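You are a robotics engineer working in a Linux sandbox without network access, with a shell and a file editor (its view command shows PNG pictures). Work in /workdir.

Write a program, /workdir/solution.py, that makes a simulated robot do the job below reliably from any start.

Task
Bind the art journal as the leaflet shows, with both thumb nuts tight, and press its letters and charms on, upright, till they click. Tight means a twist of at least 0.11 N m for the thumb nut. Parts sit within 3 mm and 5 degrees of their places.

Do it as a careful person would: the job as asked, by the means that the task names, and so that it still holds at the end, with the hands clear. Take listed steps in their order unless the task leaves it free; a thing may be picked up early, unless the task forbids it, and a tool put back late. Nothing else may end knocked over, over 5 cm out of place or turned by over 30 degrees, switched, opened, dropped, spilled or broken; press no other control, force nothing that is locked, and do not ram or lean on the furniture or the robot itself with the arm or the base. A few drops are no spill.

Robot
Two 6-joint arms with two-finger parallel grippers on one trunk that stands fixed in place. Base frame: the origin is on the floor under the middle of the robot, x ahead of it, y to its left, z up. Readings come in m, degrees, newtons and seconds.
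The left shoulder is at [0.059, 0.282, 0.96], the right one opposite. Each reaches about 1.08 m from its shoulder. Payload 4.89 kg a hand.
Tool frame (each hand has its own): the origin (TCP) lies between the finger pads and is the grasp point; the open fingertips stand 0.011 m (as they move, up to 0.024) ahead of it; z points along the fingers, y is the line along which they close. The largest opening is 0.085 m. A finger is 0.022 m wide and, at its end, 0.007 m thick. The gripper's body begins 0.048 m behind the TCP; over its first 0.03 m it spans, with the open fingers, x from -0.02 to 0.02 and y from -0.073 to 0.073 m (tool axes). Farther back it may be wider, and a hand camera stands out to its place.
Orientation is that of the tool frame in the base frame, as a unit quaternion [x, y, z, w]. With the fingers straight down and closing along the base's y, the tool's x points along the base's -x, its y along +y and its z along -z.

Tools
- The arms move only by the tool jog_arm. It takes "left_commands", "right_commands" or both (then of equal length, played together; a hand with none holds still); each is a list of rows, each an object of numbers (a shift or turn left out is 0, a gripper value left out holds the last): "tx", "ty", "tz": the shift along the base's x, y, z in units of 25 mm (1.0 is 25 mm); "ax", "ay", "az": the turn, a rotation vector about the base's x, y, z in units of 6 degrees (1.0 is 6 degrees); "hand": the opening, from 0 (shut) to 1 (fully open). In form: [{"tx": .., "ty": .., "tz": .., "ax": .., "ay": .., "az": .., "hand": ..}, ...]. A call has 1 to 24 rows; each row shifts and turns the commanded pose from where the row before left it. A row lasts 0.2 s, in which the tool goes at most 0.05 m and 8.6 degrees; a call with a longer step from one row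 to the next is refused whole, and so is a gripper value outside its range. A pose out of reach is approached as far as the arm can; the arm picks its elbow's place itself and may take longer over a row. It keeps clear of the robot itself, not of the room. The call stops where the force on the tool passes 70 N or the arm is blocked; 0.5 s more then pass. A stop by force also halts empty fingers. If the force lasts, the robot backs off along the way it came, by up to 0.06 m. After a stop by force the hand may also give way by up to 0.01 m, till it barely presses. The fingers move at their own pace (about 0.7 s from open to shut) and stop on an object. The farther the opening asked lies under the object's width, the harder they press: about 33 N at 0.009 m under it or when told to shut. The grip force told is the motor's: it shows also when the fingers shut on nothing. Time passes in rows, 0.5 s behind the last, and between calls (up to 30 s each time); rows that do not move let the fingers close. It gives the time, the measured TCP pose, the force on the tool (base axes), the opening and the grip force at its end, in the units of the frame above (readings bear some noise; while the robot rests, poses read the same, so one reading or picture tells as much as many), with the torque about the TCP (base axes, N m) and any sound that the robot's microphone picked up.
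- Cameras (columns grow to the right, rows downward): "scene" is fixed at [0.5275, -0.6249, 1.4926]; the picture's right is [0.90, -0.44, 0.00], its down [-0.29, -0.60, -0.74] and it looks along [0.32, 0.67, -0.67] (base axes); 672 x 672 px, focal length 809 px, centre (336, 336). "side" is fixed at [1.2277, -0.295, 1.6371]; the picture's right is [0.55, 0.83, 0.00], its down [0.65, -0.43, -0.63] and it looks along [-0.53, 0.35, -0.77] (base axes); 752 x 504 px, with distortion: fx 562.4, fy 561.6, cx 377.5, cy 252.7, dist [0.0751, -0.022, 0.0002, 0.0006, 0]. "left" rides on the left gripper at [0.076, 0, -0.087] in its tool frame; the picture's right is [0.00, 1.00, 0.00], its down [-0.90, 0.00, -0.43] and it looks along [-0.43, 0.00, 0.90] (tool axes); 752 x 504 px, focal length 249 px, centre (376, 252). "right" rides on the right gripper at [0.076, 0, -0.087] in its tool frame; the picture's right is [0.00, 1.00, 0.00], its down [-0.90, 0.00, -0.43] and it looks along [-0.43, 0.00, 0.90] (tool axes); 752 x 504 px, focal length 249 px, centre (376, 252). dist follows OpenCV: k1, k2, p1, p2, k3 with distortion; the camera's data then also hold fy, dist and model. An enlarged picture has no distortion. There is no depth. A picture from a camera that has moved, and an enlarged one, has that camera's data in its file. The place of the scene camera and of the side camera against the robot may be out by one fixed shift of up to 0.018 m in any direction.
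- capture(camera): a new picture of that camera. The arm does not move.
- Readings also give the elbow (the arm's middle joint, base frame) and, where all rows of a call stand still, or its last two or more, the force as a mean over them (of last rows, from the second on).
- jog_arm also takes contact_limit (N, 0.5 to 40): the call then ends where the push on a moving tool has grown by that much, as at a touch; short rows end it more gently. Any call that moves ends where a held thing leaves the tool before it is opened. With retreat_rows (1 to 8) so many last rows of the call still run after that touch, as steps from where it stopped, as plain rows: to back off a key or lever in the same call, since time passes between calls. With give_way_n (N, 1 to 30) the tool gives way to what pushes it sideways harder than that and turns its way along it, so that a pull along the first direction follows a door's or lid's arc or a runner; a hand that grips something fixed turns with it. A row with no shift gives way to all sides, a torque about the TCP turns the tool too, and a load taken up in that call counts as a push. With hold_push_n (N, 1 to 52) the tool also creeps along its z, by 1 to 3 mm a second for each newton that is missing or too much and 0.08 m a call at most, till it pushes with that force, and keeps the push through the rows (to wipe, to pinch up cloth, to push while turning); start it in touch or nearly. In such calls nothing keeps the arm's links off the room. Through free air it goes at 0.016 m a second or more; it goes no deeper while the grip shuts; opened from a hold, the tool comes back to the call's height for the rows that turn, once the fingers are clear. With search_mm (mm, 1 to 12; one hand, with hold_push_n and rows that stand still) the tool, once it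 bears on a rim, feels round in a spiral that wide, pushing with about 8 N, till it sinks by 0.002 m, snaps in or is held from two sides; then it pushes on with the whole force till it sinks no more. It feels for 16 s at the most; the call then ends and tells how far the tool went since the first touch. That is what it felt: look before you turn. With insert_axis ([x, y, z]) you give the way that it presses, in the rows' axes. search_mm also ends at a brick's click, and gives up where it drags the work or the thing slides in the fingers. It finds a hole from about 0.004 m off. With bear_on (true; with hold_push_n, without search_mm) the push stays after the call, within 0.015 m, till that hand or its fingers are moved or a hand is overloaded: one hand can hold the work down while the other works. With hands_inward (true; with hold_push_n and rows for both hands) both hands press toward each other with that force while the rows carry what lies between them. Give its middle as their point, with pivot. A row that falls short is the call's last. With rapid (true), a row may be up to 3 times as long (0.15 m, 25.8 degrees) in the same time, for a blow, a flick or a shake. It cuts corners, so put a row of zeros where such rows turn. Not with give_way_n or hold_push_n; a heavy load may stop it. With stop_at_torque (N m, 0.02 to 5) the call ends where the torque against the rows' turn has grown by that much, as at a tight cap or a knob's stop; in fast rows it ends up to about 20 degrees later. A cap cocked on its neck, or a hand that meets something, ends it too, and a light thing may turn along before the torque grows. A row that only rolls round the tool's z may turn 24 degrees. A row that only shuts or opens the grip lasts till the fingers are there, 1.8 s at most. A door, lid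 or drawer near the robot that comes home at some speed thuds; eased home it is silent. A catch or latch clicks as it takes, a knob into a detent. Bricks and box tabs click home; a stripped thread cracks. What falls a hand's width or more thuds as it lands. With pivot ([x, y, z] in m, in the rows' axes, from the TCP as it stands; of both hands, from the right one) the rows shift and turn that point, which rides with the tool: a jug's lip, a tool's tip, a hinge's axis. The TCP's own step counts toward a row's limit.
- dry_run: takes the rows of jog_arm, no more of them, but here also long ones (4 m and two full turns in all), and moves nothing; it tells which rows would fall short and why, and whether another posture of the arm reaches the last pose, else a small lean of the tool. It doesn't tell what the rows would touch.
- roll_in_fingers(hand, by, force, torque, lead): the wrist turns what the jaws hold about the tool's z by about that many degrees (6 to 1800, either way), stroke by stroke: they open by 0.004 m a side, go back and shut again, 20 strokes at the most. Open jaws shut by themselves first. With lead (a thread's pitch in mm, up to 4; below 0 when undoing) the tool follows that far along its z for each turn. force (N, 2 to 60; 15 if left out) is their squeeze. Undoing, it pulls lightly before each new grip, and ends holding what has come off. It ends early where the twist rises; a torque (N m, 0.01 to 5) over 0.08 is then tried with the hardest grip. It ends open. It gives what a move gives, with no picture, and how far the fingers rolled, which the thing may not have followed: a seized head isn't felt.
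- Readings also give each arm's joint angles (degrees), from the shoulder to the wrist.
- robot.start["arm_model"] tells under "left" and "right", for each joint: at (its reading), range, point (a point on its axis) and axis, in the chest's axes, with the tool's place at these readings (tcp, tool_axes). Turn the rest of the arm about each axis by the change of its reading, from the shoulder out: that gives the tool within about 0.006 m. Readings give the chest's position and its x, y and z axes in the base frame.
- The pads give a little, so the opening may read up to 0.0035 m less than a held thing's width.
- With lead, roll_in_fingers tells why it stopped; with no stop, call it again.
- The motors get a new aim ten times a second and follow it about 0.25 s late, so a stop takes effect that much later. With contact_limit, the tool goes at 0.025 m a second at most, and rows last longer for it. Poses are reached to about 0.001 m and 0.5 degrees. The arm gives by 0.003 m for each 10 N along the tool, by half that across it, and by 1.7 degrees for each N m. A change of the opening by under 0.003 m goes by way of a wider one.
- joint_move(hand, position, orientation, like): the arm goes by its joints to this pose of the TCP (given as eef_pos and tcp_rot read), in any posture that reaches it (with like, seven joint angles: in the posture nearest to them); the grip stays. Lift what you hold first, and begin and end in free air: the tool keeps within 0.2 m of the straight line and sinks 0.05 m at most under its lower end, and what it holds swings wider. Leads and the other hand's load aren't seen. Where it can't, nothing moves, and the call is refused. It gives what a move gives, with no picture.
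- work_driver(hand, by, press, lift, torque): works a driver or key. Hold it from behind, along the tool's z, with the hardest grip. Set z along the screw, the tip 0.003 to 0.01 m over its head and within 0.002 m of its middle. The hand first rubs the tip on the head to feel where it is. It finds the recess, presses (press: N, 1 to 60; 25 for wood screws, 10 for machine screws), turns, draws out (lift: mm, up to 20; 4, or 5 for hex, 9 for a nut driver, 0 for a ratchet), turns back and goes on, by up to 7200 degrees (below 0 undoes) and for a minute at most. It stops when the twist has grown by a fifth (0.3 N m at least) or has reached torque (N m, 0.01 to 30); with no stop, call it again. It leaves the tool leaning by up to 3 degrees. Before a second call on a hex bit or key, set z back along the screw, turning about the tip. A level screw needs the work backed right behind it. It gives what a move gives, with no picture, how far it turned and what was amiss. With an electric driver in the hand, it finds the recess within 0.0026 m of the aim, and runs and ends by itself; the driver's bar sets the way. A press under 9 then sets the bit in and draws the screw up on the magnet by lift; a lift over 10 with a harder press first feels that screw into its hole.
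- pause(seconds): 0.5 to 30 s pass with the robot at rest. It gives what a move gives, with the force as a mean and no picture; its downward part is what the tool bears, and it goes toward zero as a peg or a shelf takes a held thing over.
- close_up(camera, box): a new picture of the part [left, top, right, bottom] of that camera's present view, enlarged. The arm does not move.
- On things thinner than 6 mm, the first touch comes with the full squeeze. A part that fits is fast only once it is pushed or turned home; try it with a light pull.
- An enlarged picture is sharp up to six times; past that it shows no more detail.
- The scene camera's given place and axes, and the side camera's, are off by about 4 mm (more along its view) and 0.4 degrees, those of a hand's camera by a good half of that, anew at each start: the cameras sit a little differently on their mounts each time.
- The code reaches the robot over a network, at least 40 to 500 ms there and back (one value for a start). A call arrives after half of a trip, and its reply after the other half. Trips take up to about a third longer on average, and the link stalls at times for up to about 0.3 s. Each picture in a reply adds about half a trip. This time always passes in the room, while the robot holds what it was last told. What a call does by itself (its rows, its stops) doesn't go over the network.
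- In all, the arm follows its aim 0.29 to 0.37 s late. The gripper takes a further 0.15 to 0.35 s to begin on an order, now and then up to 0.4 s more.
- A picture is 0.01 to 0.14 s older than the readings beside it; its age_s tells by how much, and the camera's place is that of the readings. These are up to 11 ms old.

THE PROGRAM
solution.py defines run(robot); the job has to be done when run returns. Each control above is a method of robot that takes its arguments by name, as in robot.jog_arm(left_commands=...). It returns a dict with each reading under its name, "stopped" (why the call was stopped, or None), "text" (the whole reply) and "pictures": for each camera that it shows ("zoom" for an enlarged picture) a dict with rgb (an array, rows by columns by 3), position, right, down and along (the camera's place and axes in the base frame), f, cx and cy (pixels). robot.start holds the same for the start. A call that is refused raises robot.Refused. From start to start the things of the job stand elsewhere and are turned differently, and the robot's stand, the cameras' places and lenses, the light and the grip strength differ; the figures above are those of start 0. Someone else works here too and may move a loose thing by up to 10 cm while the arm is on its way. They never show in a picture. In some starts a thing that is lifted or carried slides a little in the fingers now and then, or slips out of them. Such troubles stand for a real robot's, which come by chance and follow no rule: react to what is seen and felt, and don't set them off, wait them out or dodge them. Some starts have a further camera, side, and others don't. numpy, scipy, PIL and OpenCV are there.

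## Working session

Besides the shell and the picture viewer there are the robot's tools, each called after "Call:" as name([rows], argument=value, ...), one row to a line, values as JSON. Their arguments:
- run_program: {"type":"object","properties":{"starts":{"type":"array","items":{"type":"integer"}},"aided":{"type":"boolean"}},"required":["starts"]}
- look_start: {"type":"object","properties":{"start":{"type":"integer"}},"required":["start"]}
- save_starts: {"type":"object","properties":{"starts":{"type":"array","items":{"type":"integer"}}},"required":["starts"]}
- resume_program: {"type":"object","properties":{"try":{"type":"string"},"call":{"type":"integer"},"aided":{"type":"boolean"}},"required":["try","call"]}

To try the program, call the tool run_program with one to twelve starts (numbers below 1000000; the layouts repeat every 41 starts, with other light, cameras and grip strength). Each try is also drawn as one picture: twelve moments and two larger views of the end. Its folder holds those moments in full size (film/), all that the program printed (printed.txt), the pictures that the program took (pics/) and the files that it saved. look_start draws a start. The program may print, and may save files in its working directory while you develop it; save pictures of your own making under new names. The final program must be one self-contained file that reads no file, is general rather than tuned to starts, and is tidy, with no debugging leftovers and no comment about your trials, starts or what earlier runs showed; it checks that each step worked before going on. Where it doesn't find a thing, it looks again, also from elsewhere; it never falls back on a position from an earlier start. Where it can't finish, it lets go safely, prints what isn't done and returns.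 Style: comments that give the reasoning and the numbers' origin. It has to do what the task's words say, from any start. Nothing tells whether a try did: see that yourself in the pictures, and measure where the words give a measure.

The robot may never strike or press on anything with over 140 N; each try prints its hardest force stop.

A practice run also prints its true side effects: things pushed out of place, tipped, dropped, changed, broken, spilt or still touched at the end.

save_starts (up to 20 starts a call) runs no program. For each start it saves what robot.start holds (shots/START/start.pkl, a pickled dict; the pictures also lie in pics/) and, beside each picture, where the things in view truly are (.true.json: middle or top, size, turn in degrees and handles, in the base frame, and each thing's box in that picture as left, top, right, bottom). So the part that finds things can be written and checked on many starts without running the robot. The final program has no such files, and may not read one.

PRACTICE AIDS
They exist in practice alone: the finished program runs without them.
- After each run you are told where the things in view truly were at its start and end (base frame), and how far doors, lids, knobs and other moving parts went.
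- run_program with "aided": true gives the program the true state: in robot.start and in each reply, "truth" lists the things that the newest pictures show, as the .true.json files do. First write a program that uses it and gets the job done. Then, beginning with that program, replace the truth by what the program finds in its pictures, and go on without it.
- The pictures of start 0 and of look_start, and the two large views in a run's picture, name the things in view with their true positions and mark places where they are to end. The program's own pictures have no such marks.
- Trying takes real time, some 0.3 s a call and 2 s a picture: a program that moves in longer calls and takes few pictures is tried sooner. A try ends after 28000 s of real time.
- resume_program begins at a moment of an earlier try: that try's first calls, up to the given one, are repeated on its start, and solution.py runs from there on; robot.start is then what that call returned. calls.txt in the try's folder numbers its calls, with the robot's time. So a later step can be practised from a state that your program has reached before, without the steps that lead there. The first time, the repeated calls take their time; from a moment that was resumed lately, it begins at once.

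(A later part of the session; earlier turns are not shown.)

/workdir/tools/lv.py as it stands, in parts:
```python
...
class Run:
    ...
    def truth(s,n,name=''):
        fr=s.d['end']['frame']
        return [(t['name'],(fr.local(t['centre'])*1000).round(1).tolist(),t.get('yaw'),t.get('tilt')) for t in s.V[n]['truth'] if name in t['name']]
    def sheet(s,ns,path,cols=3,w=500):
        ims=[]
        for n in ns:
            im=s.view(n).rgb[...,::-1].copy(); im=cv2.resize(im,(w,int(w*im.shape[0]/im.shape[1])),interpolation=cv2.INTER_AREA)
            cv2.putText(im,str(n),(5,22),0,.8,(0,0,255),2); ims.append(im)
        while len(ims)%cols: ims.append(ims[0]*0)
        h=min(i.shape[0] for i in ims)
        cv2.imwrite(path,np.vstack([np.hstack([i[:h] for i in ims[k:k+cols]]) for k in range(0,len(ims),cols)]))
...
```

```bash
cd /workdir; cat > /tmp/a.py <<'E'
import sys; sys.path.insert(0,'tools')
import lv
r=lv.Run('025_start32')
r.sheet([53,56,57,58,59,60],'view/s32.png',3,600)
E
OMP_NUM_THREADS=1 python3 /tmp/a.py; cat src/40_bench.py
```

```text
# ======================================================================
# The bench: the mat with its jig, rack and rails, and the leaflet
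# ======================================================================
# All sizes are in mm, measured in calibrated pictures. The bench frame has
# its origin on the mat under the journal's middle; x points to the journal's
# head and y to its spine.

PAGE_SIZE = np.array([150, 108])
POSTS = np.array([(-40, 44), (40, 44)])
POST_TIP = 83.5
BACK_COVER_TOP = 34.0
TABLE_TOP = -9.0
TABLE_FRONT = -126.0
MAT_SIZE = np.array([208, 820])
SLOTS = -159.0 - 45 * np.arange(6)
LEAFLET_FOOT, LEAFLET_LEAN = 114.5, 16.0

JIG_EDGES = Edges().prism(rectangle(*PAGE_SIZE), 30, BACK_COVER_TOP, 4, creases=False)
JIG_EDGES.prism(rectangle(160, 118), 0, 30, 6, creases=False)
for post in POSTS:
    JIG_EDGES.prism(ellipse(5, 5, 16) + post, 38, 72, 1.5, creases=False)


class Bench:
    """Where the bench stands, and the solids that stand on it now."""

    def __init__(self, frame):
        self.frame = frame
        self.stack_top = BACK_COVER_TOP     # the face of the last sheet bound
        self.on_top = []                    # boxes of what lies on that face
        self.loose = []                     # parts in known places, yet to be fitted
        self.fitted = []
        self.failed_grasps = []             # tool poses
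        self.doubted = []                   # places where a hand did not see its part
        self.rack_unseen = True

    def at(self, x, y, z):
        return self.frame(np.array([x, y, z]) * MM)

    def place_of(self, point):
        return self.frame.local(point) / MM

    def box(self, x, y, z, name):
        """A box from its three ranges."""
        ranges = np.array([x, y, z], float) * MM
        return Box(self.frame @ Pose(ranges.mean(1)), ranges[:, 1] - ranges[:, 0], name)

    def ground(self):
        return [self.box((TABLE_FRONT, 600), (-450, 1000), (-45, TABLE_TOP), "table"),
                self.box(*np.outer(MAT_SIZE / 2, (-1, 1)), (-20, 0), "mat")]

    def jig(self):
        # The journal has some play in the jig, and so have the sheets on the posts.
        return [self.box((-80, 80), (-59, 59), (0, 30), "jig"),
                self.box((-77.5, 77.5), (-56, 56), (30, self.stack_top), "stack")] + [
            self.box((x - 2.5, x + 2.5), (y - 2.5, y + 2.5), (30, POST_TIP), "post") for x, y in POSTS] + self.on_top

    def fixtures(self):
        lean = turn(EY, LEAFLET_LEAN)
        leaflet = self.frame @ Pose(np.array([LEAFLET_FOOT, -35, TABLE_TOP]) * MM, lean) @ Pose([0.03, 0, 0.145])
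        solids = [Box(leaflet, [0.06, 0.425, 0.30], "leaflet")]
        solids += [self.box((-100, 100), (y - 4, y + 4), (0, 8), "rail") for y in (265, 385)]
        solids += [self.box((x - 4, x + 4), (92, 120), (0, 8), "rest") for x in (-60, 60)]
        solids += [self.box((-62, 62), (y - 7, y + 9), (0, 24), "slot") for y in SLOTS]
        if self.rack_unseen:
            solids += [self.box((-75, 75), (y - 3, y + 6), (0, 108), "sheet") for y in SLOTS]
        return solids + self.jig()

    def solids(self, *without):
        return self.ground() + self.fixtures() + [box for part in self.loose if part not in without for box in part.boxes()]

    def lying(self, kind):
        return [part for part in self.loose if part.kind is kind]

    def missing(self, kind):
        """How many parts of the kind are in no known place."""
        return kind.count - sum(part.kind is kind for part in self.loose + self.fitted)

    def level(self, x, y, z, yaw=0):
        """A level pose at this place."""
        return Pose(self.at(x, y, z), self.frame.R @ turn(EZ, yaw))

    def spots(self):
        """Points at which a part's middle may be: just over some surface."""
        ranges = np.arange(TABLE_FRONT, 220, 5), np.arange(-450, 600, 5), np.arange(-6, 96, 6)
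        spots = self.frame(np.stack(np.meshgrid(*ranges), -1).reshape(-1, 3) * MM)
        gaps = {solid: solid.distance(spots) for solid in self.ground() + self.fixtures()}
        bearing = [gaps[solid] for solid in gaps if solid.name in ("table", "mat", "stack")]
        return spots[(np.min(list(gaps.values()), axis=0) > MM) & (np.min(bearing, axis=0) < 22 * MM)]


def spot_jig(view):
    """Finds the black back cover in its light wooden frame. Gives the bench
    frame, to within a centimetre or two, or None."""
    pixel = 2.5
    # Patches (x, y, length, width) that must be dark, and that must be light.
    dark = [(x, y, 40, 30) for x in (-48, 0, 48) for y in (-32, 0)] + [(0, 32, 130, 30)]
    light = [(x, y, 5, 50) for x in (-78, 78) for y in (-25, 25)]
    light += [(x, y, 70, 5) for x in (-35, 35) for y in (-57, 57)]
    shown = np.stack(np.meshgrid(*(np.arange(0, n, 4) for n in view.rgb.shape[1::-1])), axis=-1)
    fingers = np.isfinite(hands_met_at(view, view.rays(shown))).astype(np.uint8)
    fingers = cv2.dilate(cv2.resize(fingers, view.rgb.shape[1::-1]), np.ones((25, 25)))
    best = (0.15, None)
    for height, yaw in itertools.product(np.arange(0.72, view.pose.p[2] - 0.22, 0.02), range(-24, 25, 6)):
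        plane = Pose([view.pose.p[0] + 0.3, view.pose.p[1], height], turn(EZ, yaw))
        image, points = plan_view(view, plane, (-0.3, 0.35), (-0.4, 0.4), pixel * MM)
        pixels = view.project(points)
        level = np.log(image[..., 0].astype(np.float32) + 20)
        level[~view.holds(pixels) | (sample(fingers, pixels) > 0)] = np.log(np.median(view.rgb) + 20)

        def means(image, patches):
            blurred = {size: cv2.blur(image, (round(size[1] / pixel), round(size[0] / pixel)))
                       for size in {patch[2:] for patch in patches}}
            return [np.roll(blurred[patch[2:]], (-round(patch[0] / pixel), -round(patch[1] / pixel)), (0, 1))
                    for patch in patches]

        match = np.min(means(cv2.dilate(level, None), light), axis=0) - np.max(means(level, dark), axis=0)
        spot = np.unravel_index(np.argmax(match), match.shape)
        if match[spot] > best[0]:
            best = match[spot], Pose(points[spot] - EZ * BACK_COVER_TOP * MM, plane.R)
    return best[1]


def fit_jig(frame, views):
    """The bench frame, from the jig's outline and its posts."""
    leeway = (30, 30, 30, 0.01, 0.01, 10)
    frame = fit_edges(JIG_EDGES, frame, views, (16, 12, 8, 6, 4, 3), leeway).pose
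    # The block hides its own far edges; it is taken smaller to spare the near ones.
    core = Bench(frame).box((-77, 77), (-56, 56), (0, 27), "jig")
    return fit_edges(JIG_EDGES, frame, views, (2, 1.5, 1, 0.7, 0.7), leeway, [core])
```

View /workdir/view/s32.png

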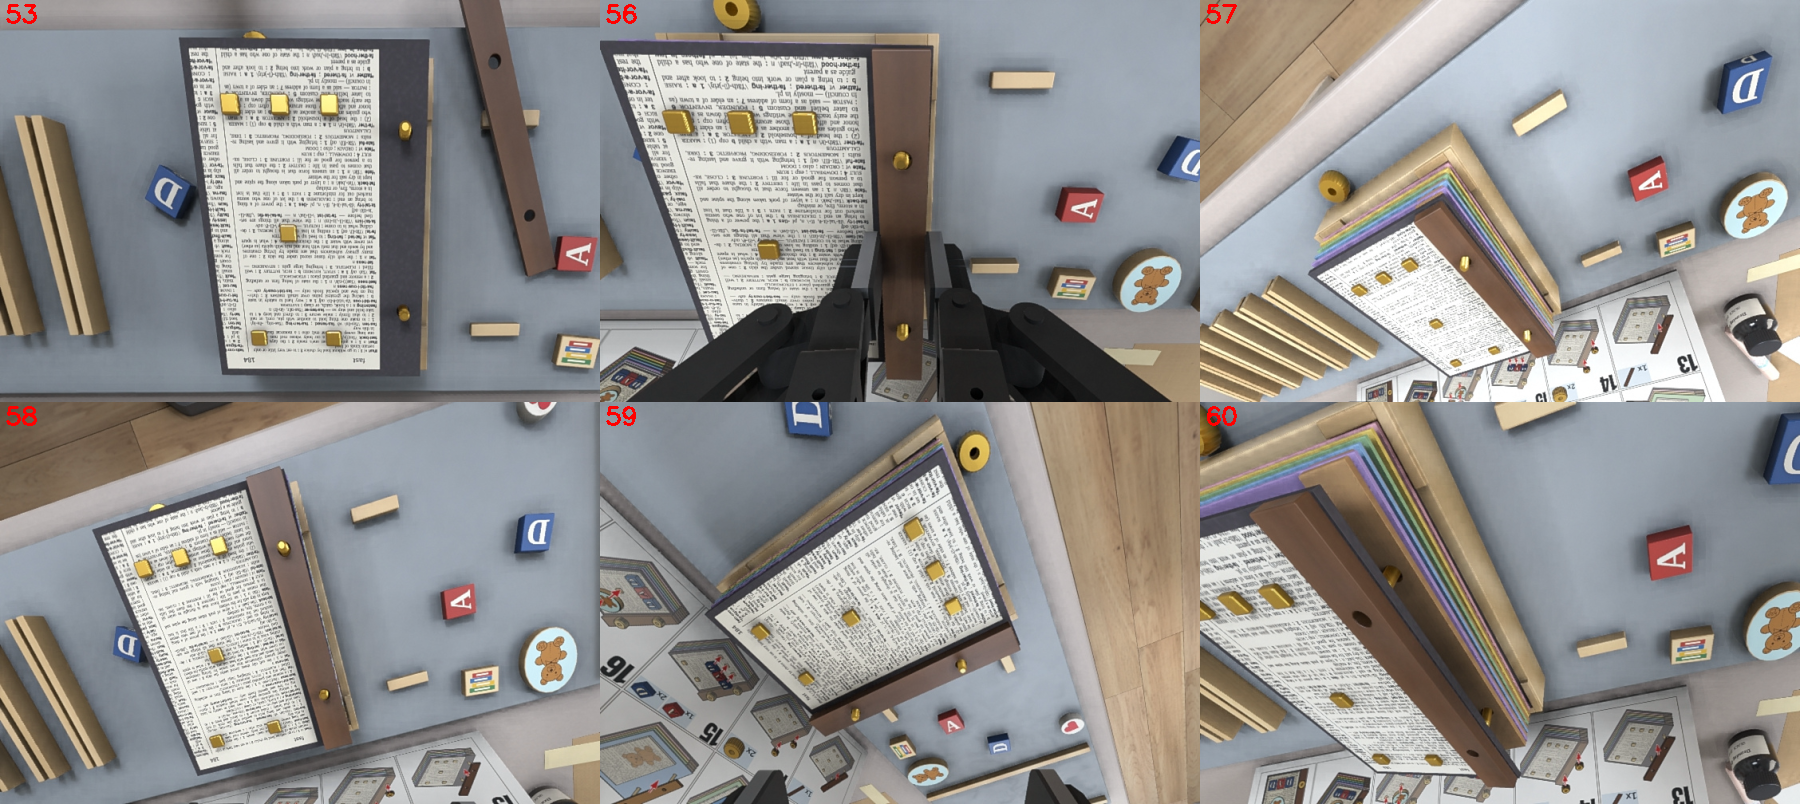

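```bash
cd /workdir; awk '$1>=640' runs/025_start46/log.txt | grep -v aligned | sed 's/ T\[[^]]*\]//g; s/  */ /g' | cut -c1-190 | grep -A400 "measure_cover" | head -90; grep -A8 "inspect" runs/025_start{26,27,28,30,31,34,35,52}/log.txt | grep " sheet " | awk '{$1="";$2="";$3="";$4="";print}' | sort | cut -c1-100
```

```text
    bear charm [ 1.7 -11.9 75.3] y-0.0 t2.9 s0.73 m0.50
    bear charm [ 1.9 -11.9 74.4] y-2.0 t1.3 s0.73 m0.44
    bear charm [ 2. -12.2 74.2] y-0.3 t1.1 s0.69 m0.44
    bear charm [ 2. -12.3 74.5] y-1.8 t1.1 s0.70 m0.48
    bear charm [ 2.2 -11.9 74.2] y1.2 t1.2 s0.74 m0.46
    bear charm [ 2.3 -12.1 74.6] y-0.9 t1.0 s0.70 m0.51
    bear charm [ 2.3 -12.7 75. ] y-1.2 t1.8 s0.72 m0.43
    bear charm [ 2.9 -12.7 75. ] y0.3 t1.1 s0.75 m0.50
    books charm [ 52.1 -31.1 76.2] y-0.8 t1.2 s0.86 m0.52
    books charm [ 52.6 -31.5 75.4] y-1.4 t1.1 s0.80 m0.50
    books charm [ 52.6 -31.8 75.3] y-0.4 t1.0 s0.77 m0.48
    books charm [ 52.9 -31.3 75.6] y-0.6 t0.5 s0.83 m0.50
    books charm [ 52.9 -31.9 75.1] y-0.5 t0.4 s0.78 m0.49
    books charm [ 53.1 -31.6 74.8] y-1.0 t0.5 s0.83 m0.47
    books charm [ 53.1 -31.9 75.5] y-0.7 t0.7 s0.81 m0.51
    books charm [ 53.4 -31.9 76.2] y-0.9 t1.7 s0.87 m0.53
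    heart charm [52.7 7.6 75.1] y-0.9 t1.6 s0.85 m0.57
    heart charm [53. 7. 74.9] y-1.2 t1.6 s0.77 m0.53
    heart charm [53.1 7.3 75.1] y-2.3 t1.2 s0.79 m0.57
    heart charm [53.2 6.9 74.6] y-2.0 t1.8 s0.79 m0.54
    heart charm [53.2 6.9 75.2] y-1.0 t1.9 s0.78 m0.51
    heart charm [53.2 7.2 74.7] y-1.2 t1.9 s0.79 m0.52
    heart charm [53.6 7.3 74.5] y-1.7 t0.9 s0.81 m0.49
    heart charm [53.7 6.9 75.3] y1.6 t1.4 s0.76 m0.56
    letter A [-50.6 -12.7 75.7] y0.3 t3.1 s0.87 m0.53
    letter A [-51. -12.1 75.5] y-0.4 t2.3 s0.89 m0.51
    letter A [-51.1 -11.2 74.9] y0.2 t0.8 s0.86 m0.51
    letter A [-51.2 -11.4 75.4] y-0.5 t2.2 s0.83 m0.50
    letter A [-51.3 -11.7 75.4] y-2.4 t2.7 s0.87 m0.52
    letter A [-51.4 -11.1 75.2] y-0.3 t2.1 s0.87 m0.48
    letter A [-51.6 -11.7 75. ] y-2.9 t2.1 s0.83 m0.48
    letter A [-51.7 -11.3 75.6] y-0.6 t2.4 s0.86 m0.53
    letter D [-50.1 9.1 75.9] y-1.2 t2.2 s0.82 m0.50
    letter D [-50.3 -34.8 76.3] y-0.0 t0.9 s0.87 m0.49
    letter D [-50.5 10.6 74.9] y-0.6 t1.9 s0.78 m0.44
    letter D [-50.8 10. 75.6] y-1.7 t1.4 s0.80 m0.50
    letter D [-50.8 10.2 75.2] y-2.2 t2.6 s0.79 m0.47
    letter D [-50.8 9.5 75.5] y-1.7 t2.3 s0.78 m0.45
    letter D [-50.9 10.2 75. ] y-1.0 t1.4 s0.81 m0.42
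    letter D [-51. 10.6 75.2] y-1.3 t1.8 s0.81 m0.40
    letter D [-51.1 -34.3 75.9] y-1.0 t1.2 s0.83 m0.47
    letter D [-51.2 10.3 75.6] y-1.1 t2.0 s0.81 m0.47
    letter D [-51.3 -34.2 76.2] y-1.0 t4.1 s0.87 m0.49
    letter D [-51.4 -33.2 74.8] y1.5 t1.5 s0.82 m0.47
    letter D [-51.5 -33.9 76.2] y-1.3 t3.7 s0.80 m0.47
    letter D [-51.7 -33.8 75. ] y-0.8 t1.7 s0.78 m0.45
    letter D [-51.8 -33.3 75.3] y-0.5 t1.3 s0.82 m0.43
    letter D [-51.8 -33.5 75.9] y-0.3 t1.8 s0.87 m0.50
```

```bash
cd /workdir; cat > /tmp/a.py <<'E'
import sys; sys.path.insert(0,'tools')
import lv
r=lv.Run('025_start46'); n=len(r.V)
r.sheet([n-2,n-1],'view/s46.png',2,752)
E
OMP_NUM_THREADS=1 python3 /tmp/a.py; sed -n 1,110p src/35_shapes.py
```

```text
# ======================================================================
# Solids: what hides things and what the hand must keep clear of
# ======================================================================

class Box:
    """A box; if oval, only the upright cylinder that fits into it is solid."""

    def __init__(self, pose, size, name="", oval=False):
        self.pose, self.half, self.name, self.oval = pose, np.asarray(size, float) / 2, name, oval

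    def distance(self, points):
        local = np.abs(self.pose.local(points)) + 1e-9
        over = local - self.half
        if self.oval:
            radius, share = (np.linalg.norm(local[..., :2] / scale, axis=-1) for scale in (1, self.half[:2]))
            over = np.stack([radius - radius / share, over[..., 2]], axis=-1)
        return np.linalg.norm(np.maximum(over, 0), axis=-1) + np.minimum(over.max(-1), 0)

    def met_at(self, eye, ways):
        """How far along each way from the eye the box is met, as a multiple
        of that way; infinite where it is missed."""
        start, ways = self.pose.local(eye), np.asarray(ways) @ self.pose.R
        ways = np.where(np.abs(ways) < 1e-9, 1e-9, ways)
        half = self.half - 0.2 * MM
        a, b = (-half - start) / ways, (half - start) / ways
        enter, leave = np.minimum(a, b).max(-1), np.maximum(a, b).min(-1)
        return np.where((enter < leave) & (leave > 0), enter, np.inf)

    def hides(self, eye, points, short=0.7 * MM):
        """Whether the line of sight meets the box before it nears the point."""
        return self.met_at(eye, points - eye) < 1 - short / np.linalg.norm(points - eye, axis=-1)


@functools.lru_cache(maxsize=None)
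def hand_spheres(opening_mm):
    """The hand as spheres (x, y, z, radius) in the tool frame, measured in
    pictures that the other hand took of it."""
    half, tip = opening_mm / 2, fingertip(opening_mm * MM) / MM
    bend = 0.8 * (1 - opening_mm / 85)
    knuckle = (30.6 + 31.5 * math.cos(bend) + 3.8 * math.sin(bend),
               -83 + 31.5 * math.sin(bend) - 3.8 * math.cos(bend))
    joint = (half + 25.6, tip - 50)
    links = [  # from (y, z), to (y, z), half width in x, radius
        ((half + 3.5, tip - 3.5), (half + 3.5, tip - 35), 11, 3.5),      # pad
        ((half + 0.5, tip - 0.5), (half + 6.5, tip - 0.5), 11, 0.5),     # its end
        ((half + 9.5, tip - 10), (half + 9.5, tip - 38), 9, 4),          # its back
        ((half + 8, tip - 44), joint, 13.5, 6),
        ((half + 8, tip - 44), (12.7, -77), 19.5, 6),
        (joint, knuckle, 13.5, 7)]
    spheres = []
    for start, end, width, radius in links:
        gap = max(1.3 * radius, 3)
        for y, z in np.linspace(start, end, math.ceil(math.dist(start, end) / gap) + 1):
            for x in np.linspace(radius - width, width - radius, math.ceil(2 * (width - radius) / gap) + 1):
                spheres += [(x, y, z, radius), (x, -y, z, radius)]
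    spheres += [(0, y, -68, 20) for y in (-18, 0, 18)]                   # palm
    spheres += [(0, 0, z, 43) for z in range(-112, -300, -25)]           # body, wrist
    spheres += [(-47, 0, -97, 22), (-47, 0, -120, 22)]                   # connector
    spheres += [(86, 0, -99, 22), (58, 0, -113, 12)]                     # camera
    return np.array(spheres) * MM


def clearance(spheres, poses, solids):
    """The least gap, up to 0.03 m, between the spheres, taken at each pose,
    and the solids."""
    centres = np.array([pose(spheres[:, :3]) for pose in poses])
    middles = centres.mean(0)
    spread = np.linalg.norm(centres - middles, axis=-1).max(0) + spheres[:, 3]
    gaps = np.full(len(poses), 0.03)
    for solid in solids:
        near = solid.distance(middles) < spread + 0.03
        if near.any():
            gaps = np.minimum(gaps, (solid.distance(centres[:, near]) - spheres[near, 3]).min(-1))
    return gaps


def hands_met_at(view, ways):
    """As Box.met_at, for the hands that stood in the view."""
    nearest = np.full(np.shape(ways)[:-1], np.inf)
    lengths = np.linalg.norm(ways, axis=-1)
    for tool, opening in view.hands:
        spheres = hand_spheres(round(opening / MM))
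        centres, radii = tool(spheres[:, :3]) - view.pose.p, spheres[:, 3] + 0.7 * MM
        keep = np.linalg.norm(centres, axis=1) > radii + 25 * MM      # not the camera itself
        along = (ways / lengths[..., None]).astype(np.float32) @ centres[keep].T.astype(np.float32)
        inside = (radii ** 2 - (centres ** 2).sum(1))[keep].astype(np.float32) + along ** 2
        met = np.where((inside > 0) & (along > 0), along - np.sqrt(np.abs(inside)), np.inf)
        nearest = np.minimum(nearest, met.min(-1) / lengths)
    return nearest


def in_sight(view, points, solids=()):
    seen = view.holds(view.project(points), 3) & (hands_met_at(view, points - view.pose.p) > 1)
    for solid in solids:
        seen &= ~solid.hides(view.pose.p, points)
    return seen


# ======================================================================
# Fitting a known shape to the edges in pictures
# ======================================================================

def rectangle(x, y):
    return np.array([(x, y), (-x, y), (-x, -y), (x, -y)]) / 2


def ellipse(x, y, count=40):
    angles = np.arange(count) * 2 * math.pi / count
    return np.c_[x * np.cos(angles), y * np.sin(angles)] / 2
```

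View /workdir/view/s46.png

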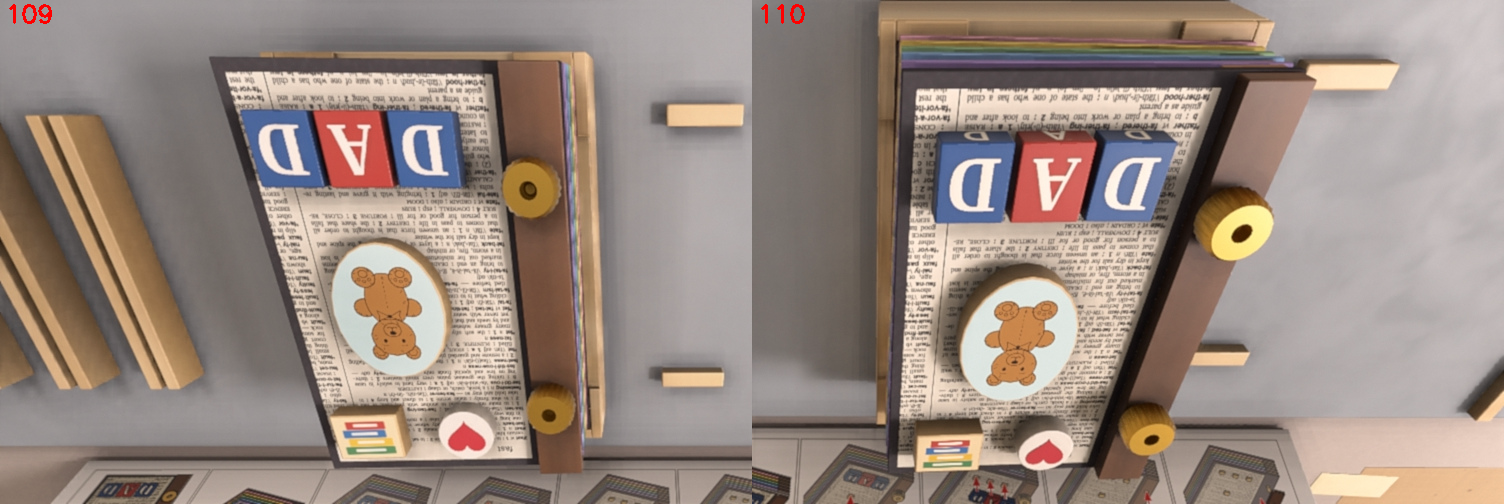

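```bash
cd /workdir; grep -v aligned runs/025_start46/log.txt | sed 's/ T\[[^]]*\]//g; s/  */ /g' | cut -c1-170 | awk '/measure_cover/{p=1} p' | grep -v "confirm\|picked\|grip l" | head -70; grep -h "cover front" runs/02[45]*/log.txt
```

```text
 1017.5 cover front cover [-0.8 -0.2 68. ] y-0.9 t0.2 s1.00 m1.00 | err[ 0.3  0.5 -2.1] ty-1 tt1
  914.9 cover front cover [-1.3 -0.2 67.8] y-1.0 t0.1 s1.00 m1.00 | err[-0.4 -0.5 -1.8] ty-1 tt1
 1186.5 cover front cover [-1.3 -0.3 68.4] y-1.0 t0.4 s1.00 m1.00 | err[-0.5 -0.4 -1.7] ty-1 tt1
  988.4 cover front cover [-1.   0.2 68.4] y-0.7 t0.3 s1.00 m1.00 | err[-0.   0.1 -2.9] ty-1 tt3
  784.8 cover front cover [-0.9 -0.5 68.3] y-0.8 t0.2 s1.00 m1.00
  921.4 cover front cover [-1.  -0.3 68.2] y-1.0 t0.1 s1.00 m1.00
  843.6 cover front cover [-1.2 -0.6 67.9] y-0.8 t0.3 s1.00 m1.00
  736.5 cover front cover [-0.6 -0.4 67.8] y-0.9 t0.3 s1.00 m1.00
  856.0 cover front cover [-0.2 -0.8 67.9] y-0.4 t0.1 s1.00 m1.00
 1133.2 cover front cover [-0.9 -1.2 68.1] y-0.8 t0.1 s1.00 m1.00
  835.4 cover front cover [-1.4 -0.4 68.1] y-1.1 t0.1 s1.00 m1.00
 1165.8 cover front cover [-1.2  0.2 68.2] y-0.7 t0.2 s1.00 m1.00
  898.1 cover front cover [-1.2 -0.9 68.3] y-0.9 t0.2 s1.00 m1.00
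```

```bash
cd /workdir; tail -62 runs/025_start46/log.txt | grep -v aligned | sed 's/ T\[[^]]*\]//g; s/  */ /g' | cut -c1-170 | grep -v "confirm\|picked\|grip l"; grep -n "cover front" runs/025_start46/log.txt
```

```text
 1216.8 load [96] moved 0.5 [-0.4 0.1 0.2] [-0. 0.5 0.1] letter A [-50. -11.5 85.9] y-0.9 t0.8 s0.82 m0.42
 1220.7 HEARD snap
 1220.7 touch l p[-51.3 -13.1 99. ] F[-1.0, -0.9, -0.2] w22.0/43.0 short [ 0. 0.9 -5.4]
 1220.7 felt on [-51.3 -11.4 76.7] mouth [-51.3 -11.2 79.3]
 1223.7 ===== press_ornament ['letter D', -50, -34] real 3494
 1223.7 pick letter D [-111.1 81.5 2.4] y-176.9 t42.3 s0.74 m0.64 -> l restage c77 yaw3 lean5 o30 in[ 0. 0. 21.3]
 1237.6 set_down letter D
 1243.5 touch l p[-21.9 309.5 26.8] F[0.0, 0.3, 0.9] w19.9/42.9 short [-0.1 0.5 -2.7]
 1246.8 set at [-30. 310. 5.] l p[ -5. 310. 68.4] F[-0.1, -0.8, 0.4] w30.1/0.1 lean 22
 1253.8 stock views [98, 99, 100] missing []
 1253.8 letter D [-30.9 309.8 5.9] y-180.0 t2.7 s0.76 m0.58
 1253.8 pick letter D [-30.9 309.8 5.9] y-180.0 t2.7 s0.76 m0.58 -> l D c20 yaw-90 lean0 o32 in[-3. 0. 21.]
 1275.7 load [102] moved 2.4 [-0.8 0.2 1.8] [-0.1 2. -0.5] letter D [-51.7 -31.9 83.6] y-0.4 t2.1 s0.91 m0.24
 1279.6 HEARD snap
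 1279.6 touch l p[-51.8 -37.5 99.9] F[0.4, 0.2, -1.1] w22.0/42.8 short [ 0.3 -0.4 -5.1]
 1279.6 felt on [-51.9 -32.6 76.8] mouth [-51.6 -33.2 79.4]
 1282.5 ===== press_ornament ['books charm', 54, -31] real 3613
 1282.5 pick books charm [ -49.9 -122.9 5. ] y32.9 t0.0 s0.87 m0.48 -> r D c76 yaw34 lean16 o32 in[ 6. 0. 22.4]
 1302.1 grip r p[ -51.2 -120.7 27.9] F[0.1, -0.3, 0.5] w26.5/42.3
 1307.2 load [104] moved 0.4 [-0.2 0.1 0. ] [-0.2 -0.7 0.3] books charm [ 52.6 -30.7 85.9] y-0.8 t0.8 s0.62 m0.34
 1311.0 touch r p[ 52.7 -31.8 101.4] F[1.7, 0.3, 1.8] w26.5/42.8 short [-0.5 -0.4 -7.5]
 1320.9 HEARD snap
 1320.9 STOP it sank and bears again, or is held from two sides
 1320.9 push 2 False r p[ 52.5 -34.7 101.6] F[1.6, 3.1, 1.8] w26.5/42.7 yaw -0
 1320.9 felt on [ 52.9 -34.8 78.7] mouth [ 52.4 -31.5 79.3]
 1324.2 ===== press_ornament ['heart charm', 54, 8] real 3743
 1324.2 pick heart charm [-95.3 -90.1 5. ] y86.9 t0.0 s0.95 m0.71 -> l D c25 yaw45 lean10 o32 in[ 0. 0. 22.9]
 1348.3 load [106] moved 0.4 [-0.1 0.1 -0. ] [-0. -1.6 0. ] heart charm [53.2 8. 84.3] y-0.6 t1.5 s0.72 m0.37
 1353.8 HEARD snap
 1353.8 touch l p[50.6 10. 99.5] F[0.6, -0.4, -0.8] w21.8/42.8 short [-0.1 0.6 -4.6]
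 1353.8 felt on [53.3 7.5 75.8] mouth [52.9 7.5 79.1]
 1357.2 ===== press_ornament ['bear charm', 4, -12] real 3799
 1357.2 pick bear charm [-76.1 180.2 5. ] y26.0 t0.0 s0.82 m0.61 -> l D c13 yaw26 lean5 o50 in[-0. 0. 20.3]
 1374.5 load [108] moved 1.7 [-0.8 0.4 0.9] [ 0.9 -1.2 -1.1] bear charm [ 3.7 -11.2 84.8] y0.3 t1.7 s0.63 m0.49
 1378.4 HEARD snap
 1378.4 touch l p[ 0.2 -12.5 98. ] F[0.1, -0.4, 0.5] w40.2/42.3 short [-0.2 -0.6 -4.3]
 1378.4 felt on [ 2.6 -12.1 76.2] mouth [ 2.7 -11.9 79.3]
 1381.5 ===== inspect [] real 3848
 1385.8 sheet 109 letter D [-51. 10.3 75.8] y-1.5 t4.1 s0.80 m0.44
 1385.8 sheet 109 letter A [-51.3 -11.4 77.1] y0.2 t1.6 s0.86 m0.51
 1385.8 sheet 109 letter D [-51.5 -33.8 78.6] y-0.3 t3.2 s0.82 m0.46
 1391.8 END real 3862 cpu 178
261: 1165.8 cover front cover [-1.2  0.2 68.2] y-0.7 t0.2 s1.00 m1.00
```

```bash
cd /workdir; for r in 025_start46 024_start40 025_start26 025_start34 025_start28; do echo == $r; grep "resists\|strokes\| push .* False\|===== screw\|===== tighten\| pat " runs/$r/log.txt | sed 's/ p\[[^]]*\]//; s/  */ /g' | awk '/screw/{p=1} p' | grep -v "w2[0-9]\.\|w40" | cut -c1-130; done
```

```text
== 025_start46
 737.7 ===== screw_nut [array([-40, 44])] real 1540
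 757.9 strokes lean 0 155 -180
 838.7 resists False l F[-0.6, -0.6, 0.1] T[0.01, -0.04, 0.02] w18.0/42.5 yaw 147.2
 845.2 push 41 False l F[0.3, 0.0, 0.5] T[-0.04, -0.01, 0.0] w17.4/42.5 yaw 27
 852.5 resists False l F[-0.2, 1.0, -0.6] T[0.01, 0.01, 0.13] w17.4/42.8 yaw 20.4
 863.8 resists False l F[0.5, 0.7, -0.3] T[0.01, 0.01, 0.17] w17.4/42.9 yaw 147.5
 865.3 push 41 False l F[-0.3, 0.5, 0.0] T[0.09, -0.14, 0.09] w17.4/42.9 yaw 131
 866.8 resists True l F[-0.5, 0.7, 0.6] T[0.04, 0.0, 0.25] w17.4/42.6 yaw 129.9
 877.4 pat -0.1
 877.4 ===== screw_nut [array([40, 44])] real 2220
 906.9 push 2 False l F[-1.9, -1.4, 2.5] T[0.07, 0.0, 0.02] w17.3/42.5 yaw 104
 910.7 strokes lean 12 55 -95
 1056.4 resists False l F[-1.3, -0.1, -0.5] T[0.0, -0.01, 0.04] w17.4/43.1 yaw 47.8
 1074.7 resists False l F[-0.2, 0.3, 0.1] T[0.01, -0.01, -0.02] w18.5/42.7 yaw 47.7
 1092.8 resists False l F[0.1, 0.4, -0.4] T[0.01, -0.02, 0.03] w18.5/42.9 yaw 47.9
 1097.6 push 18 False l F[-0.4, -0.7, 1.0] T[-0.03, -0.03, -0.13] w18.5/42.8 yaw -76
 1105.0 resists True l F[-0.6, -1.4, -0.3] T[0.01, 0.0, 0.21] w18.5/42.9 yaw -82.7
 1114.1 pat -0.1
 1114.1 ===== tighten [array([-40, 44])] real 3229
 1114.1 strokes lean 0 155 -180
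 1128.8 resists False l F[0.0, -0.5, 0.1] T[0.0, -0.03, 0.03] w17.8/42.7 yaw 147.2
 1130.2 push 41 False l F[0.1, 0.2, 0.8] T[0.0, 0.03, -0.23] w17.0/42.6 yaw 138
 1137.5 resists False l F[-0.6, 0.5, -0.1] T[0.01, -0.02, 0.13] w17.0/42.6 yaw 131.5
 1148.0 resists False l F[1.0, -0.5, -0.2] T[0.01, 0.03, 0.09] w18.5/43.0 yaw 147.5
 1149.9 push 41 False l F[-0.7, 0.2, 0.6] T[0.01, -0.01, -0.3] w17.3/42.6 yaw 115
 1157.4 resists True l F[-0.4, 0.3, -0.5] T[-0.03, 0.03, 0.24] w17.3/42.7 yaw 108.6
== 024_start40
 665.9 ===== screw_nut [array([-40, 44])] real 1361
 684.4 strokes lean 0 155 -180
 762.5 resists False l F[1.0, -0.1, 0.3] T[-0.02, -0.01, 0.02] w17.9/32.8 yaw 147.7
 768.4 push 41 False l F[-0.1, -0.2, 0.3] T[0.0, 0.01, 0.01] w17.7/33.3 yaw 29
 775.1 resists False l F[-0.1, 0.2, -0.1] T[0.02, -0.03, 0.14] w17.7/32.5 yaw 21.7
 785.4 resists False l F[-0.4, 0.1, -0.9] T[0.03, -0.02, 0.11] w18.2/32.8 yaw 147.4
 788.9 push 41 False l F[1.0, -0.8, 0.5] T[0.01, 0.02, -0.09] w17.0/32.6 yaw 76
 791.6 resists True l F[0.4, 0.2, 0.5] T[0.02, -0.02, 0.22] w17.6/32.6 yaw 73.3
 799.9 pat -0.2
 799.9 ===== screw_nut [array([40, 44])] real 1875
 819.2 strokes lean 0 155 -175
 895.2 resists False l F[-0.1, 0.0, -0.9] T[0.02, -0.01, 0.03] w18.4/32.6 yaw 147.8
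 903.3 push 41 False l F[0.4, -0.2, 0.3] T[-0.02, 0.0, -0.18] w17.0/32.3 yaw -89
 909.9 resists False l F[0.8, 0.0, -0.7] T[-0.03, 0.03, 0.16] w17.6/32.5 yaw -95.8
 921.5 resists False l F[0.0, 0.3, -0.4] T[0.0, -0.01, 0.06] w18.4/33.5 yaw 147.4
 923.0 push 41 False l F[0.4, 0.9, -0.1] T[0.04, -0.01, -0.23] w17.0/32.9 yaw 124
 929.6 resists True l F[-0.6, 0.8, 0.0] T[0.01, -0.03, 0.21] w17.4/33.2 yaw 117.4
 939.0 pat -0.3
 939.0 ===== tighten [array([-40, 44])] real 2382
 939.0 strokes lean 0 155 -180
 952.8 resists False l F[0.7, 0.6, -0.1] T[0.0, -0.02, 0.09] w18.4/33.1 yaw 147.7
 955.4 push 41 False l F[0.0, -0.4, 0.7] T[0.01, -0.01, -0.12] w17.2/32.7 yaw 99
 962.0 resists False l F[0.9, 1.2, -0.8] T[-0.01, -0.02, 0.15] w17.4/32.9 yaw 92.5
 971.6 resists False l F[0.6, 0.4, 0.3] T[0.01, 0.03, -0.04] w17.8/32.9 yaw 147.2
 972.7 push 41 False l F[0.4, -0.3, 0.7] T[0.03, 0.02, -0.22] w17.2/32.7 yaw 139
 979.5 resists True l F[0.2, 0.3, -0.7] T[0.0, 0.04, 0.24] w17.6/32.7 yaw 132.9
== 025_start26
 441.7 ===== screw_nut [array([-40, 44])] real 876
 459.8 strokes lean 0 155 -180
 536.2 resists False l F[-0.2, 0.7, 0.1] T[0.02, 0.02, 0.07] w18.3/42.5 yaw 147.4
 542.6 push 41 False l F[0.5, -0.2, 0.0] T[0.03, 0.03, -0.16] w17.3/42.3 yaw 17
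 546.3 resists True l F[0.2, 1.2, 0.3] T[0.03, -0.02, 0.21] w17.3/42.6 yaw 12.6
 552.8 pat -0.4
 552.8 ===== screw_nut [array([40, 44])] real 1460
 570.0 strokes lean 12 55 -95
 708.5 resists False l F[0.7, 0.1, -1.1] T[0.04, -0.01, 0.01] w17.5/42.7 yaw 47.8
 725.0 resists False l F[-3.5, -1.7, 0.8] T[0.01, 0.06, 0.01] w18.6/43.0 yaw 47.7
 727.5 push 18 False l F[0.6, -0.4, 1.1] T[0.03, -0.01, -0.14] w16.9/42.8 yaw -6
 733.7 resists False l F[0.1, 1.1, 0.0] T[0.0, -0.01, 0.19] w16.9/43.0 yaw -12.2
 744.2 resists False l F[-0.6, -2.0, 1.0] T[-0.04, 0.05, 0.06] w18.3/42.9 yaw 47.0
 745.5 push 18 False l F[-0.4, -1.3, -0.4] T[0.08, 0.05, -0.27] w17.3/42.4 yaw 28
 751.8 resists False l F[-0.3, -0.1, 0.2] T[-0.02, 0.0, 0.19] w17.3/42.6 yaw 21.6
 757.7 resists True l F[1.3, -1.0, 0.4] T[-0.03, 0.02, 0.23] w18.2/42.4 yaw 52.2
 765.1 pat -0.1
 765.1 ===== tighten [array([-40, 44])] real 2401
 765.1 strokes lean 0 155 -180
 776.6 resists True l F[-0.2, -0.4, 0.7] T[-0.01, 0.03, 0.26] w17.3/42.8 yaw 149.4
== 025_start34
 846.5 ===== screw_nut [array([-40, 44])] real 1757
 873.2 push 2 False l F[0.3, -0.2, 1.3] T[-0.01, 0.08, -0.01] w17.2/41.7 yaw -5
 876.8 strokes lean 0 160 -175
 958.3 resists False l F[0.2, -4.2, 0.4] T[-0.13, 0.02, 0.04] w18.2/40.3 yaw 152.7
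 964.8 push 41 False l F[-0.6, -1.4, 0.9] T[-0.01, -0.03, -0.21] w16.9/40.5 yaw 20
 972.4 resists False l F[0.7, -0.1, 0.1] T[-0.01, 0.0, 0.15] w16.9/40.3 yaw 13.8
 984.0 resists False l F[-0.1, -4.0, -0.8] T[-0.07, 0.0, 0.04] w17.4/40.6 yaw 152.1
 985.3 push 41 False l F[-1.3, -1.2, 0.3] T[-0.04, 0.03, -0.21] w17.4/40.8 yaw 142
 989.9 resists True l F[-0.6, 0.0, 0.2] T[0.02, 0.01, 0.22] w17.4/41.0 yaw 138.7
 1000.6 pat -0.1
 1000.6 ===== screw_nut [array([40, 44])] real 2555
 1021.2 strokes lean 0 160 -175
 1088.3 push 42 False l F[0.4, -3.5, -1.2] T[-0.02, 0.01, -0.25] w17.2/40.9 yaw -150
 1094.3 resists True l F[1.8, -3.6, -1.2] T[-0.12, -0.05, 0.22] w17.2/40.9 yaw -154.9
 1105.4 pat -0.1
 1105.4 ===== tighten [array([-40, 44])] real 2988
 1105.4 strokes lean 0 160 -175
 1120.7 resists False l F[0.4, 0.6, 0.3] T[0.01, 0.01, -0.03] w17.8/41.4 yaw 152.6
 1122.0 push 41 False l F[-0.2, -0.3, 0.3] T[0.0, -0.01, -0.16] w17.0/41.0 yaw 144
 1123.5 resists True l F[0.5, 0.2, -0.1] T[-0.06, -0.03, 0.3] w17.0/40.4 yaw 143.5
== 025_start28
 528.0 ===== screw_nut [array([-40, 44])] real 1068
 551.8 strokes lean 0 160 -175
 636.1 resists False l F[1.0, 0.0, 0.3] T[-0.01, 0.0, 0.03] w17.8/39.5 yaw 152.5
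 642.9 push 41 False l F[0.8, 0.2, 0.6] T[0.02, -0.01, -0.15] w17.3/39.3 yaw 29
 651.0 resists False l F[-0.2, 0.6, 1.1] T[0.02, 0.01, 0.18] w17.3/39.4 yaw 22.7
 662.9 resists False l F[0.7, -0.6, -1.1] T[-0.03, -0.02, 0.18] w17.3/40.0 yaw 152.8
 664.4 push 41 False l F[0.2, -0.1, 1.6] T[0.01, 0.01, -0.12] w17.3/39.7 yaw 138
 669.3 resists True l F[0.1, 0.0, -0.1] T[0.01, 0.04, 0.25] w17.5/39.9 yaw 134.3
 680.4 pat -0.2
 680.4 ===== screw_nut [array([40, 44])] real 1923
 703.2 strokes lean 0 160 -175
 771.5 push 42 False l F[-0.3, -0.1, 1.0] T[-0.02, -0.02, -0.22] w17.3/39.5 yaw -125
 779.5 resists False l F[-0.5, 0.2, -0.6] T[0.01, 0.01, 0.15] w17.3/40.0 yaw -131.1
 793.2 resists False l F[-0.5, -0.4, -0.2] T[-0.03, 0.01, 0.07] w18.3/39.4 yaw 152.3
 795.1 push 41 False l F[0.0, 0.3, 1.0] T[0.02, 0.0, -0.28] w17.1/39.5 yaw 126
 803.1 resists True l F[0.6, -0.6, 1.1] T[0.01, 0.0, 0.23] w17.1/40.1 yaw 119.7
 813.8 pat 0.3
 813.8 ===== tighten [array([-40, 44])] real 2515
 813.8 strokes lean 0 160 -175
 829.8 resists False l F[0.4, 0.6, 0.3] T[0.0, 0.03, 0.03] w18.0/39.8 yaw 152.3
 831.3 push 41 False l F[0.4, 0.4, 0.3] T[0.04, -0.01, -0.07] w17.3/39.6 yaw 142
 832.9 resists True l F[0.0, 0.3, 0.3] T[0.0, 0.02, 0.29] w17.3/39.9 yaw 142.1
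```

```bash
cd /workdir; cat > /tmp/a.py <<'E'
import sys; sys.path.insert(0,'tools')
import lv, numpy as np
for name in ('024_start40','024_start18','024_start22'):
    r=lv.Run(name); print(name); last=None
    for n,v in enumerate(r.V):
        if v['snap'] and len(v['snap']['fitted'])>=11:
            t=[(a[:6],b[2],d) for a,b,c,d in r.truth(n) if abs(b[0])<60 and abs(b[1])<60 and b[2]>30 and a[:6] in('front ','spine ','purple','pink p','letter','green ')]
            if t and t!=last: print(n,round(v['t']),len(v['snap']['fitted']),t)
            last=t or last
E
OMP_NUM_THREADS=1 python3 /tmp/a.py
```

```text
024_start40
66 644 11 [('green ', 50.3, 0), ('purple', 62.3, 0), ('front ', 70.3, 0)]
67 655 11 [('green ', 50.3, 0), ('purple', 62.3, 0), ('front ', 70.3, 0), ('spine ', 92.3, 1)]
68 659 11 [('green ', 50.3, 0), ('purple', 62.3, 0), ('front ', 70.3, 0), ('spine ', 75.3, 1)]
69 669 12 [('green ', 50.3, 0), ('purple', 62.3, 0), ('front ', 70.3, 0), ('spine ', 73.3, 0)]
71 803 13 [('green ', 50.3, 1), ('purple', 63.3, 2), ('front ', 71.3, 3), ('spine ', 72.3, 2)]
73 986 14 [('green ', 50.3, 1), ('purple', 63.3, 2), ('front ', 71.3, 3), ('spine ', 72.3, 3)]
76 1004 14 [('green ', 50.3, 1), ('purple', 63.3, 2), ('front ', 71.3, 3), ('spine ', 72.3, 3), ('letter', 85.3, 0)]
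77 1018 15 [('green ', 50.3, 1), ('purple', 63.3, 2), ('front ', 71.3, 3), ('spine ', 72.3, 3), ('letter', 76.3, 3)]
82 1057 15 [('green ', 50.3, 1), ('purple', 63.3, 2), ('front ', 71.3, 3), ('spine ', 72.3, 3), ('letter', 76.3, 3), ('letter', 86.3, 1)]
83 1072 16 [('green ', 50.3, 1), ('purple', 63.3, 2), ('front ', 71.3, 3), ('spine ', 72.3, 3), ('letter', 76.3, 3), ('letter', 77.3, 3)]
116 1267 19 [('green ', 50.3, 1), ('purple', 63.3, 2), ('front ', 71.3, 3), ('spine ', 72.3, 2), ('letter', 76.3, 3), ('letter', 77.3, 3)]
118 1286 20 [('green ', 50.3, 1), ('purple', 63.3, 2), ('front ', 71.3, 3), ('spine ', 72.3, 3), ('letter', 76.3, 3), ('letter', 77.3, 3)]
024_start18
61 602 11 [('green ', 50.0, 0), ('purple', 62.0, 0), ('front ', 70.0, 0)]
62 612 11 [('green ', 50.0, 0), ('purple', 62.0, 0), ('front ', 70.0, 0), ('spine ', 93.0, 6)]
63 617 11 [('green ', 50.0, 0), ('purple', 62.0, 0), ('front ', 70.0, 0), ('spine ', 79.0, 2)]
64 630 12 [('green ', 50.0, 0), ('purple', 62.0, 0), ('front ', 70.0, 0), ('spine ', 73.0, 0)]
66 759 13 [('green ', 50.0, 1), ('purple', 63.0, 2), ('front ', 71.0, 3), ('spine ', 72.0, 2)]
68 1014 14 [('green ', 50.0, 0), ('purple', 63.0, 1), ('front ', 70.0, 1), ('spine ', 73.0, 1)]
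73 1056 15 [('green ', 50.0, 0), ('purple', 63.0, 1), ('front ', 70.0, 1), ('spine ', 73.0, 1), ('letter', 86.0, 2)]
74 1068 16 [('green ', 50.0, 0), ('purple', 63.0, 1), ('front ', 70.0, 1), ('spine ', 73.0, 1), ('letter', 75.0, 1)]
83 1132 16 [('green ', 50.0, 0), ('purple', 63.0, 1), ('front ', 70.0, 1), ('spine ', 73.0, 1), ('letter', 85.0, 1), ('letter', 75.0, 1)]
84 1152 17 [('green ', 50.0, 0), ('purple', 63.0, 1), ('front ', 70.0, 1), ('spine ', 73.0, 1), ('letter', 76.0, 1), ('letter', 75.0, 1)]
024_start22
81 829 11 [('green ', 50.2, 0), ('purple', 62.2, 0), ('front ', 70.2, 0)]
89 893 11 [('green ', 50.2, 0), ('purple', 62.2, 0), ('front ', 70.2, 0), ('spine ', 93.2, 0)]
90 898 11 [('green ', 50.2, 0), ('purple', 62.2, 0), ('front ', 70.2, 0), ('spine ', 75.2, 0)]
91 910 12 [('green ', 50.2, 0), ('purple', 62.2, 0), ('front ', 70.2, 0), ('spine ', 73.2, 0)]
93 1028 13 [('green ', 50.2, 1), ('purple', 63.2, 2), ('front ', 71.2, 2), ('spine ', 72.2, 2)]
95 1184 14 [('green ', 50.2, 0), ('purple', 63.2, 1), ('front ', 70.2, 1), ('spine ', 73.2, 1)]
100 1233 15 [('green ', 50.2, 0), ('purple', 63.2, 1), ('front ', 70.2, 1), ('spine ', 73.2, 1), ('letter', 86.2, 1)]
101 1246 16 [('green ', 50.2, 0), ('purple', 63.2, 1), ('front ', 70.2, 1), ('spine ', 73.2, 1), ('letter', 75.2, 1)]
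110 1316 16 [('green ', 50.2, 0), ('purple', 63.2, 1), ('front ', 70.2, 1), ('spine ', 73.2, 1), ('letter', 86.2, 1), ('letter', 75.2, 1)]
111 1327 17 [('green ', 50.2, 0), ('purple', 63.2, 1), ('front ', 70.2, 1), ('spine ', 73.2, 1), ('letter', 75.2, 1), ('letter', 75.2, 1)]
```

```bash
cd /workdir; for s in 26 27 28 30 31 34 35 46 52; do grep -h " picked l" runs/025_start$s/log.txt | sed 's/.*T\[//; s/\].*//; s/,//g' | awk -v s=$s '{n++; m+=$3; q+=$3*$3} END{print s, n, m/n, sqrt(q/n-(m/n)^2)}'; done; for r in 024_start18 024_start22; do echo == $r; grep "resists\|strokes\| push .* False\|===== screw\|===== tighten" runs/$r/log.txt | sed 's/ p\[[^]]*\]//; s/  */ /g' | awk '/screw/{p=1} p' | grep -v "w2[0-9]\.\|w40" | cut -c1-130; done; grep -h "resists True" runs/025*/log.txt | sed 's/.*T\[//; s/\].*//; s/,//g' | awk '{print $3}' | sort | uniq -c | tr '\n' ';'; grep -rl "mean" runs/00*/printed.txt runs/01*/log.txt 2>/dev/null | head -3
```

```text
26 17 -0.00294118 0.0167208
27 15 0.004 0.021848
28 14 0.00357143 0.0284372
30 15 0.002 0.0151438
31 15 -0.006 0.0158325
34 16 0.003125 0.0182752
35 16 -0.00125 0.0149478
46 16 0.005 0.0136931
52 15 0.00933333 0.021746
== 024_start18
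 624.8 ===== screw_nut [array([-40, 44])] real 1187
 649.5 strokes lean 0 155 -180
 731.0 resists False l F[-0.2, 0.7, -0.6] T[0.02, -0.01, -0.01] w17.4/35.6 yaw 147.7
 737.8 push 41 False l F[1.0, 0.0, 0.6] T[0.0, -0.01, -0.14] w17.4/35.4 yaw 2
 745.2 resists True l F[0.0, 0.8, -0.5] T[-0.01, -0.01, 0.22] w17.4/36.0 yaw -4.6
 752.4 ===== screw_nut [array([40, 44])] real 1707
 777.2 strokes lean 20 30 -70
 945.3 resists False l F[-0.2, 0.1, -0.2] T[-0.01, 0.01, 0.06] w17.2/35.4 yaw 22.5
 961.1 resists False l F[-0.4, 0.8, 0.1] T[-0.01, 0.03, -0.01] w17.9/35.6 yaw 22.4
 977.1 resists False l F[0.3, 0.1, 1.2] T[0.0, 0.0, -0.04] w17.9/35.5 yaw 22.7
 979.4 push 12 False l F[-0.1, -0.9, -0.2] T[0.02, 0.0, -0.16] w17.1/36.0 yaw -25
 982.4 resists True l F[0.5, 0.1, 0.3] T[0.0, -0.03, 0.21] w17.1/35.6 yaw -26.8
 990.3 ===== tighten [array([-40, 44])] real 2500
 990.3 strokes lean 0 155 -180
 1005.3 resists False l F[1.0, -0.2, -0.7] T[0.0, -0.03, 0.07] w17.7/35.4 yaw 147.3
 1006.6 push 41 False l F[-0.4, 0.3, 1.0] T[-0.02, 0.02, -0.15] w17.3/35.6 yaw 138
 1008.1 resists True l F[-0.2, 0.1, 0.1] T[0.0, 0.03, 0.34] w17.3/35.9 yaw 137.1
== 024_start22
 906.3 ===== screw_nut [array([-40, 44])] real 1737
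 927.2 strokes lean 0 150 -185
 1006.7 resists False l F[0.9, -0.1, 0.3] T[0.01, 0.02, 0.01] w18.3/23.5 yaw 142.7
 1013.5 push 41 False l F[-0.5, 0.2, -0.8] T[0.03, 0.03, -0.05] w17.2/23.4 yaw 4
 1017.9 resists True l F[0.4, -0.2, 0.6] T[-0.04, 0.05, 0.22] w17.3/24.2 yaw -0.6
 1025.1 ===== screw_nut [array([40, 44])] real 2128
 1045.9 strokes lean 0 150 -185
 1125.9 resists False l F[-0.6, 0.3, 0.3] T[-0.01, 0.09, 0.09] w18.3/24.1 yaw 142.4
 1135.1 push 41 False l F[0.7, -0.2, 0.0] T[-0.02, -0.05, -0.02] w18.1/23.5 yaw -65
 1142.5 resists False l F[0.0, -0.1, 0.2] T[0.03, -0.01, -0.07] w17.1/23.6 yaw -72.3
 1148.7 resists True l F[-0.1, -0.2, -0.4] T[0.0, 0.01, 0.21] w17.5/24.0 yaw 149.0
 1159.5 ===== tighten [array([-40, 44])] real 2740
 1159.5 strokes lean 0 150 -185
 1174.1 resists False l F[0.2, -0.8, 0.1] T[0.0, 0.04, -0.01] w17.9/24.3 yaw 142.6
 1175.5 push 41 False l F[-0.5, -0.5, 0.1] T[-0.01, -0.01, 0.04] w17.7/23.5 yaw 129
 1177.0 resists True l F[0.5, 0.9, 0.1] T[0.01, -0.01, 0.24] w17.7/23.9 yaw 128.6
      4 0.21;      8 0.22;      3 0.23;      4 0.24;      2 0.25;      1 0.26;      2 0.29;      2 0.3;      1 0.35;runs/017_start4/log.txt
```

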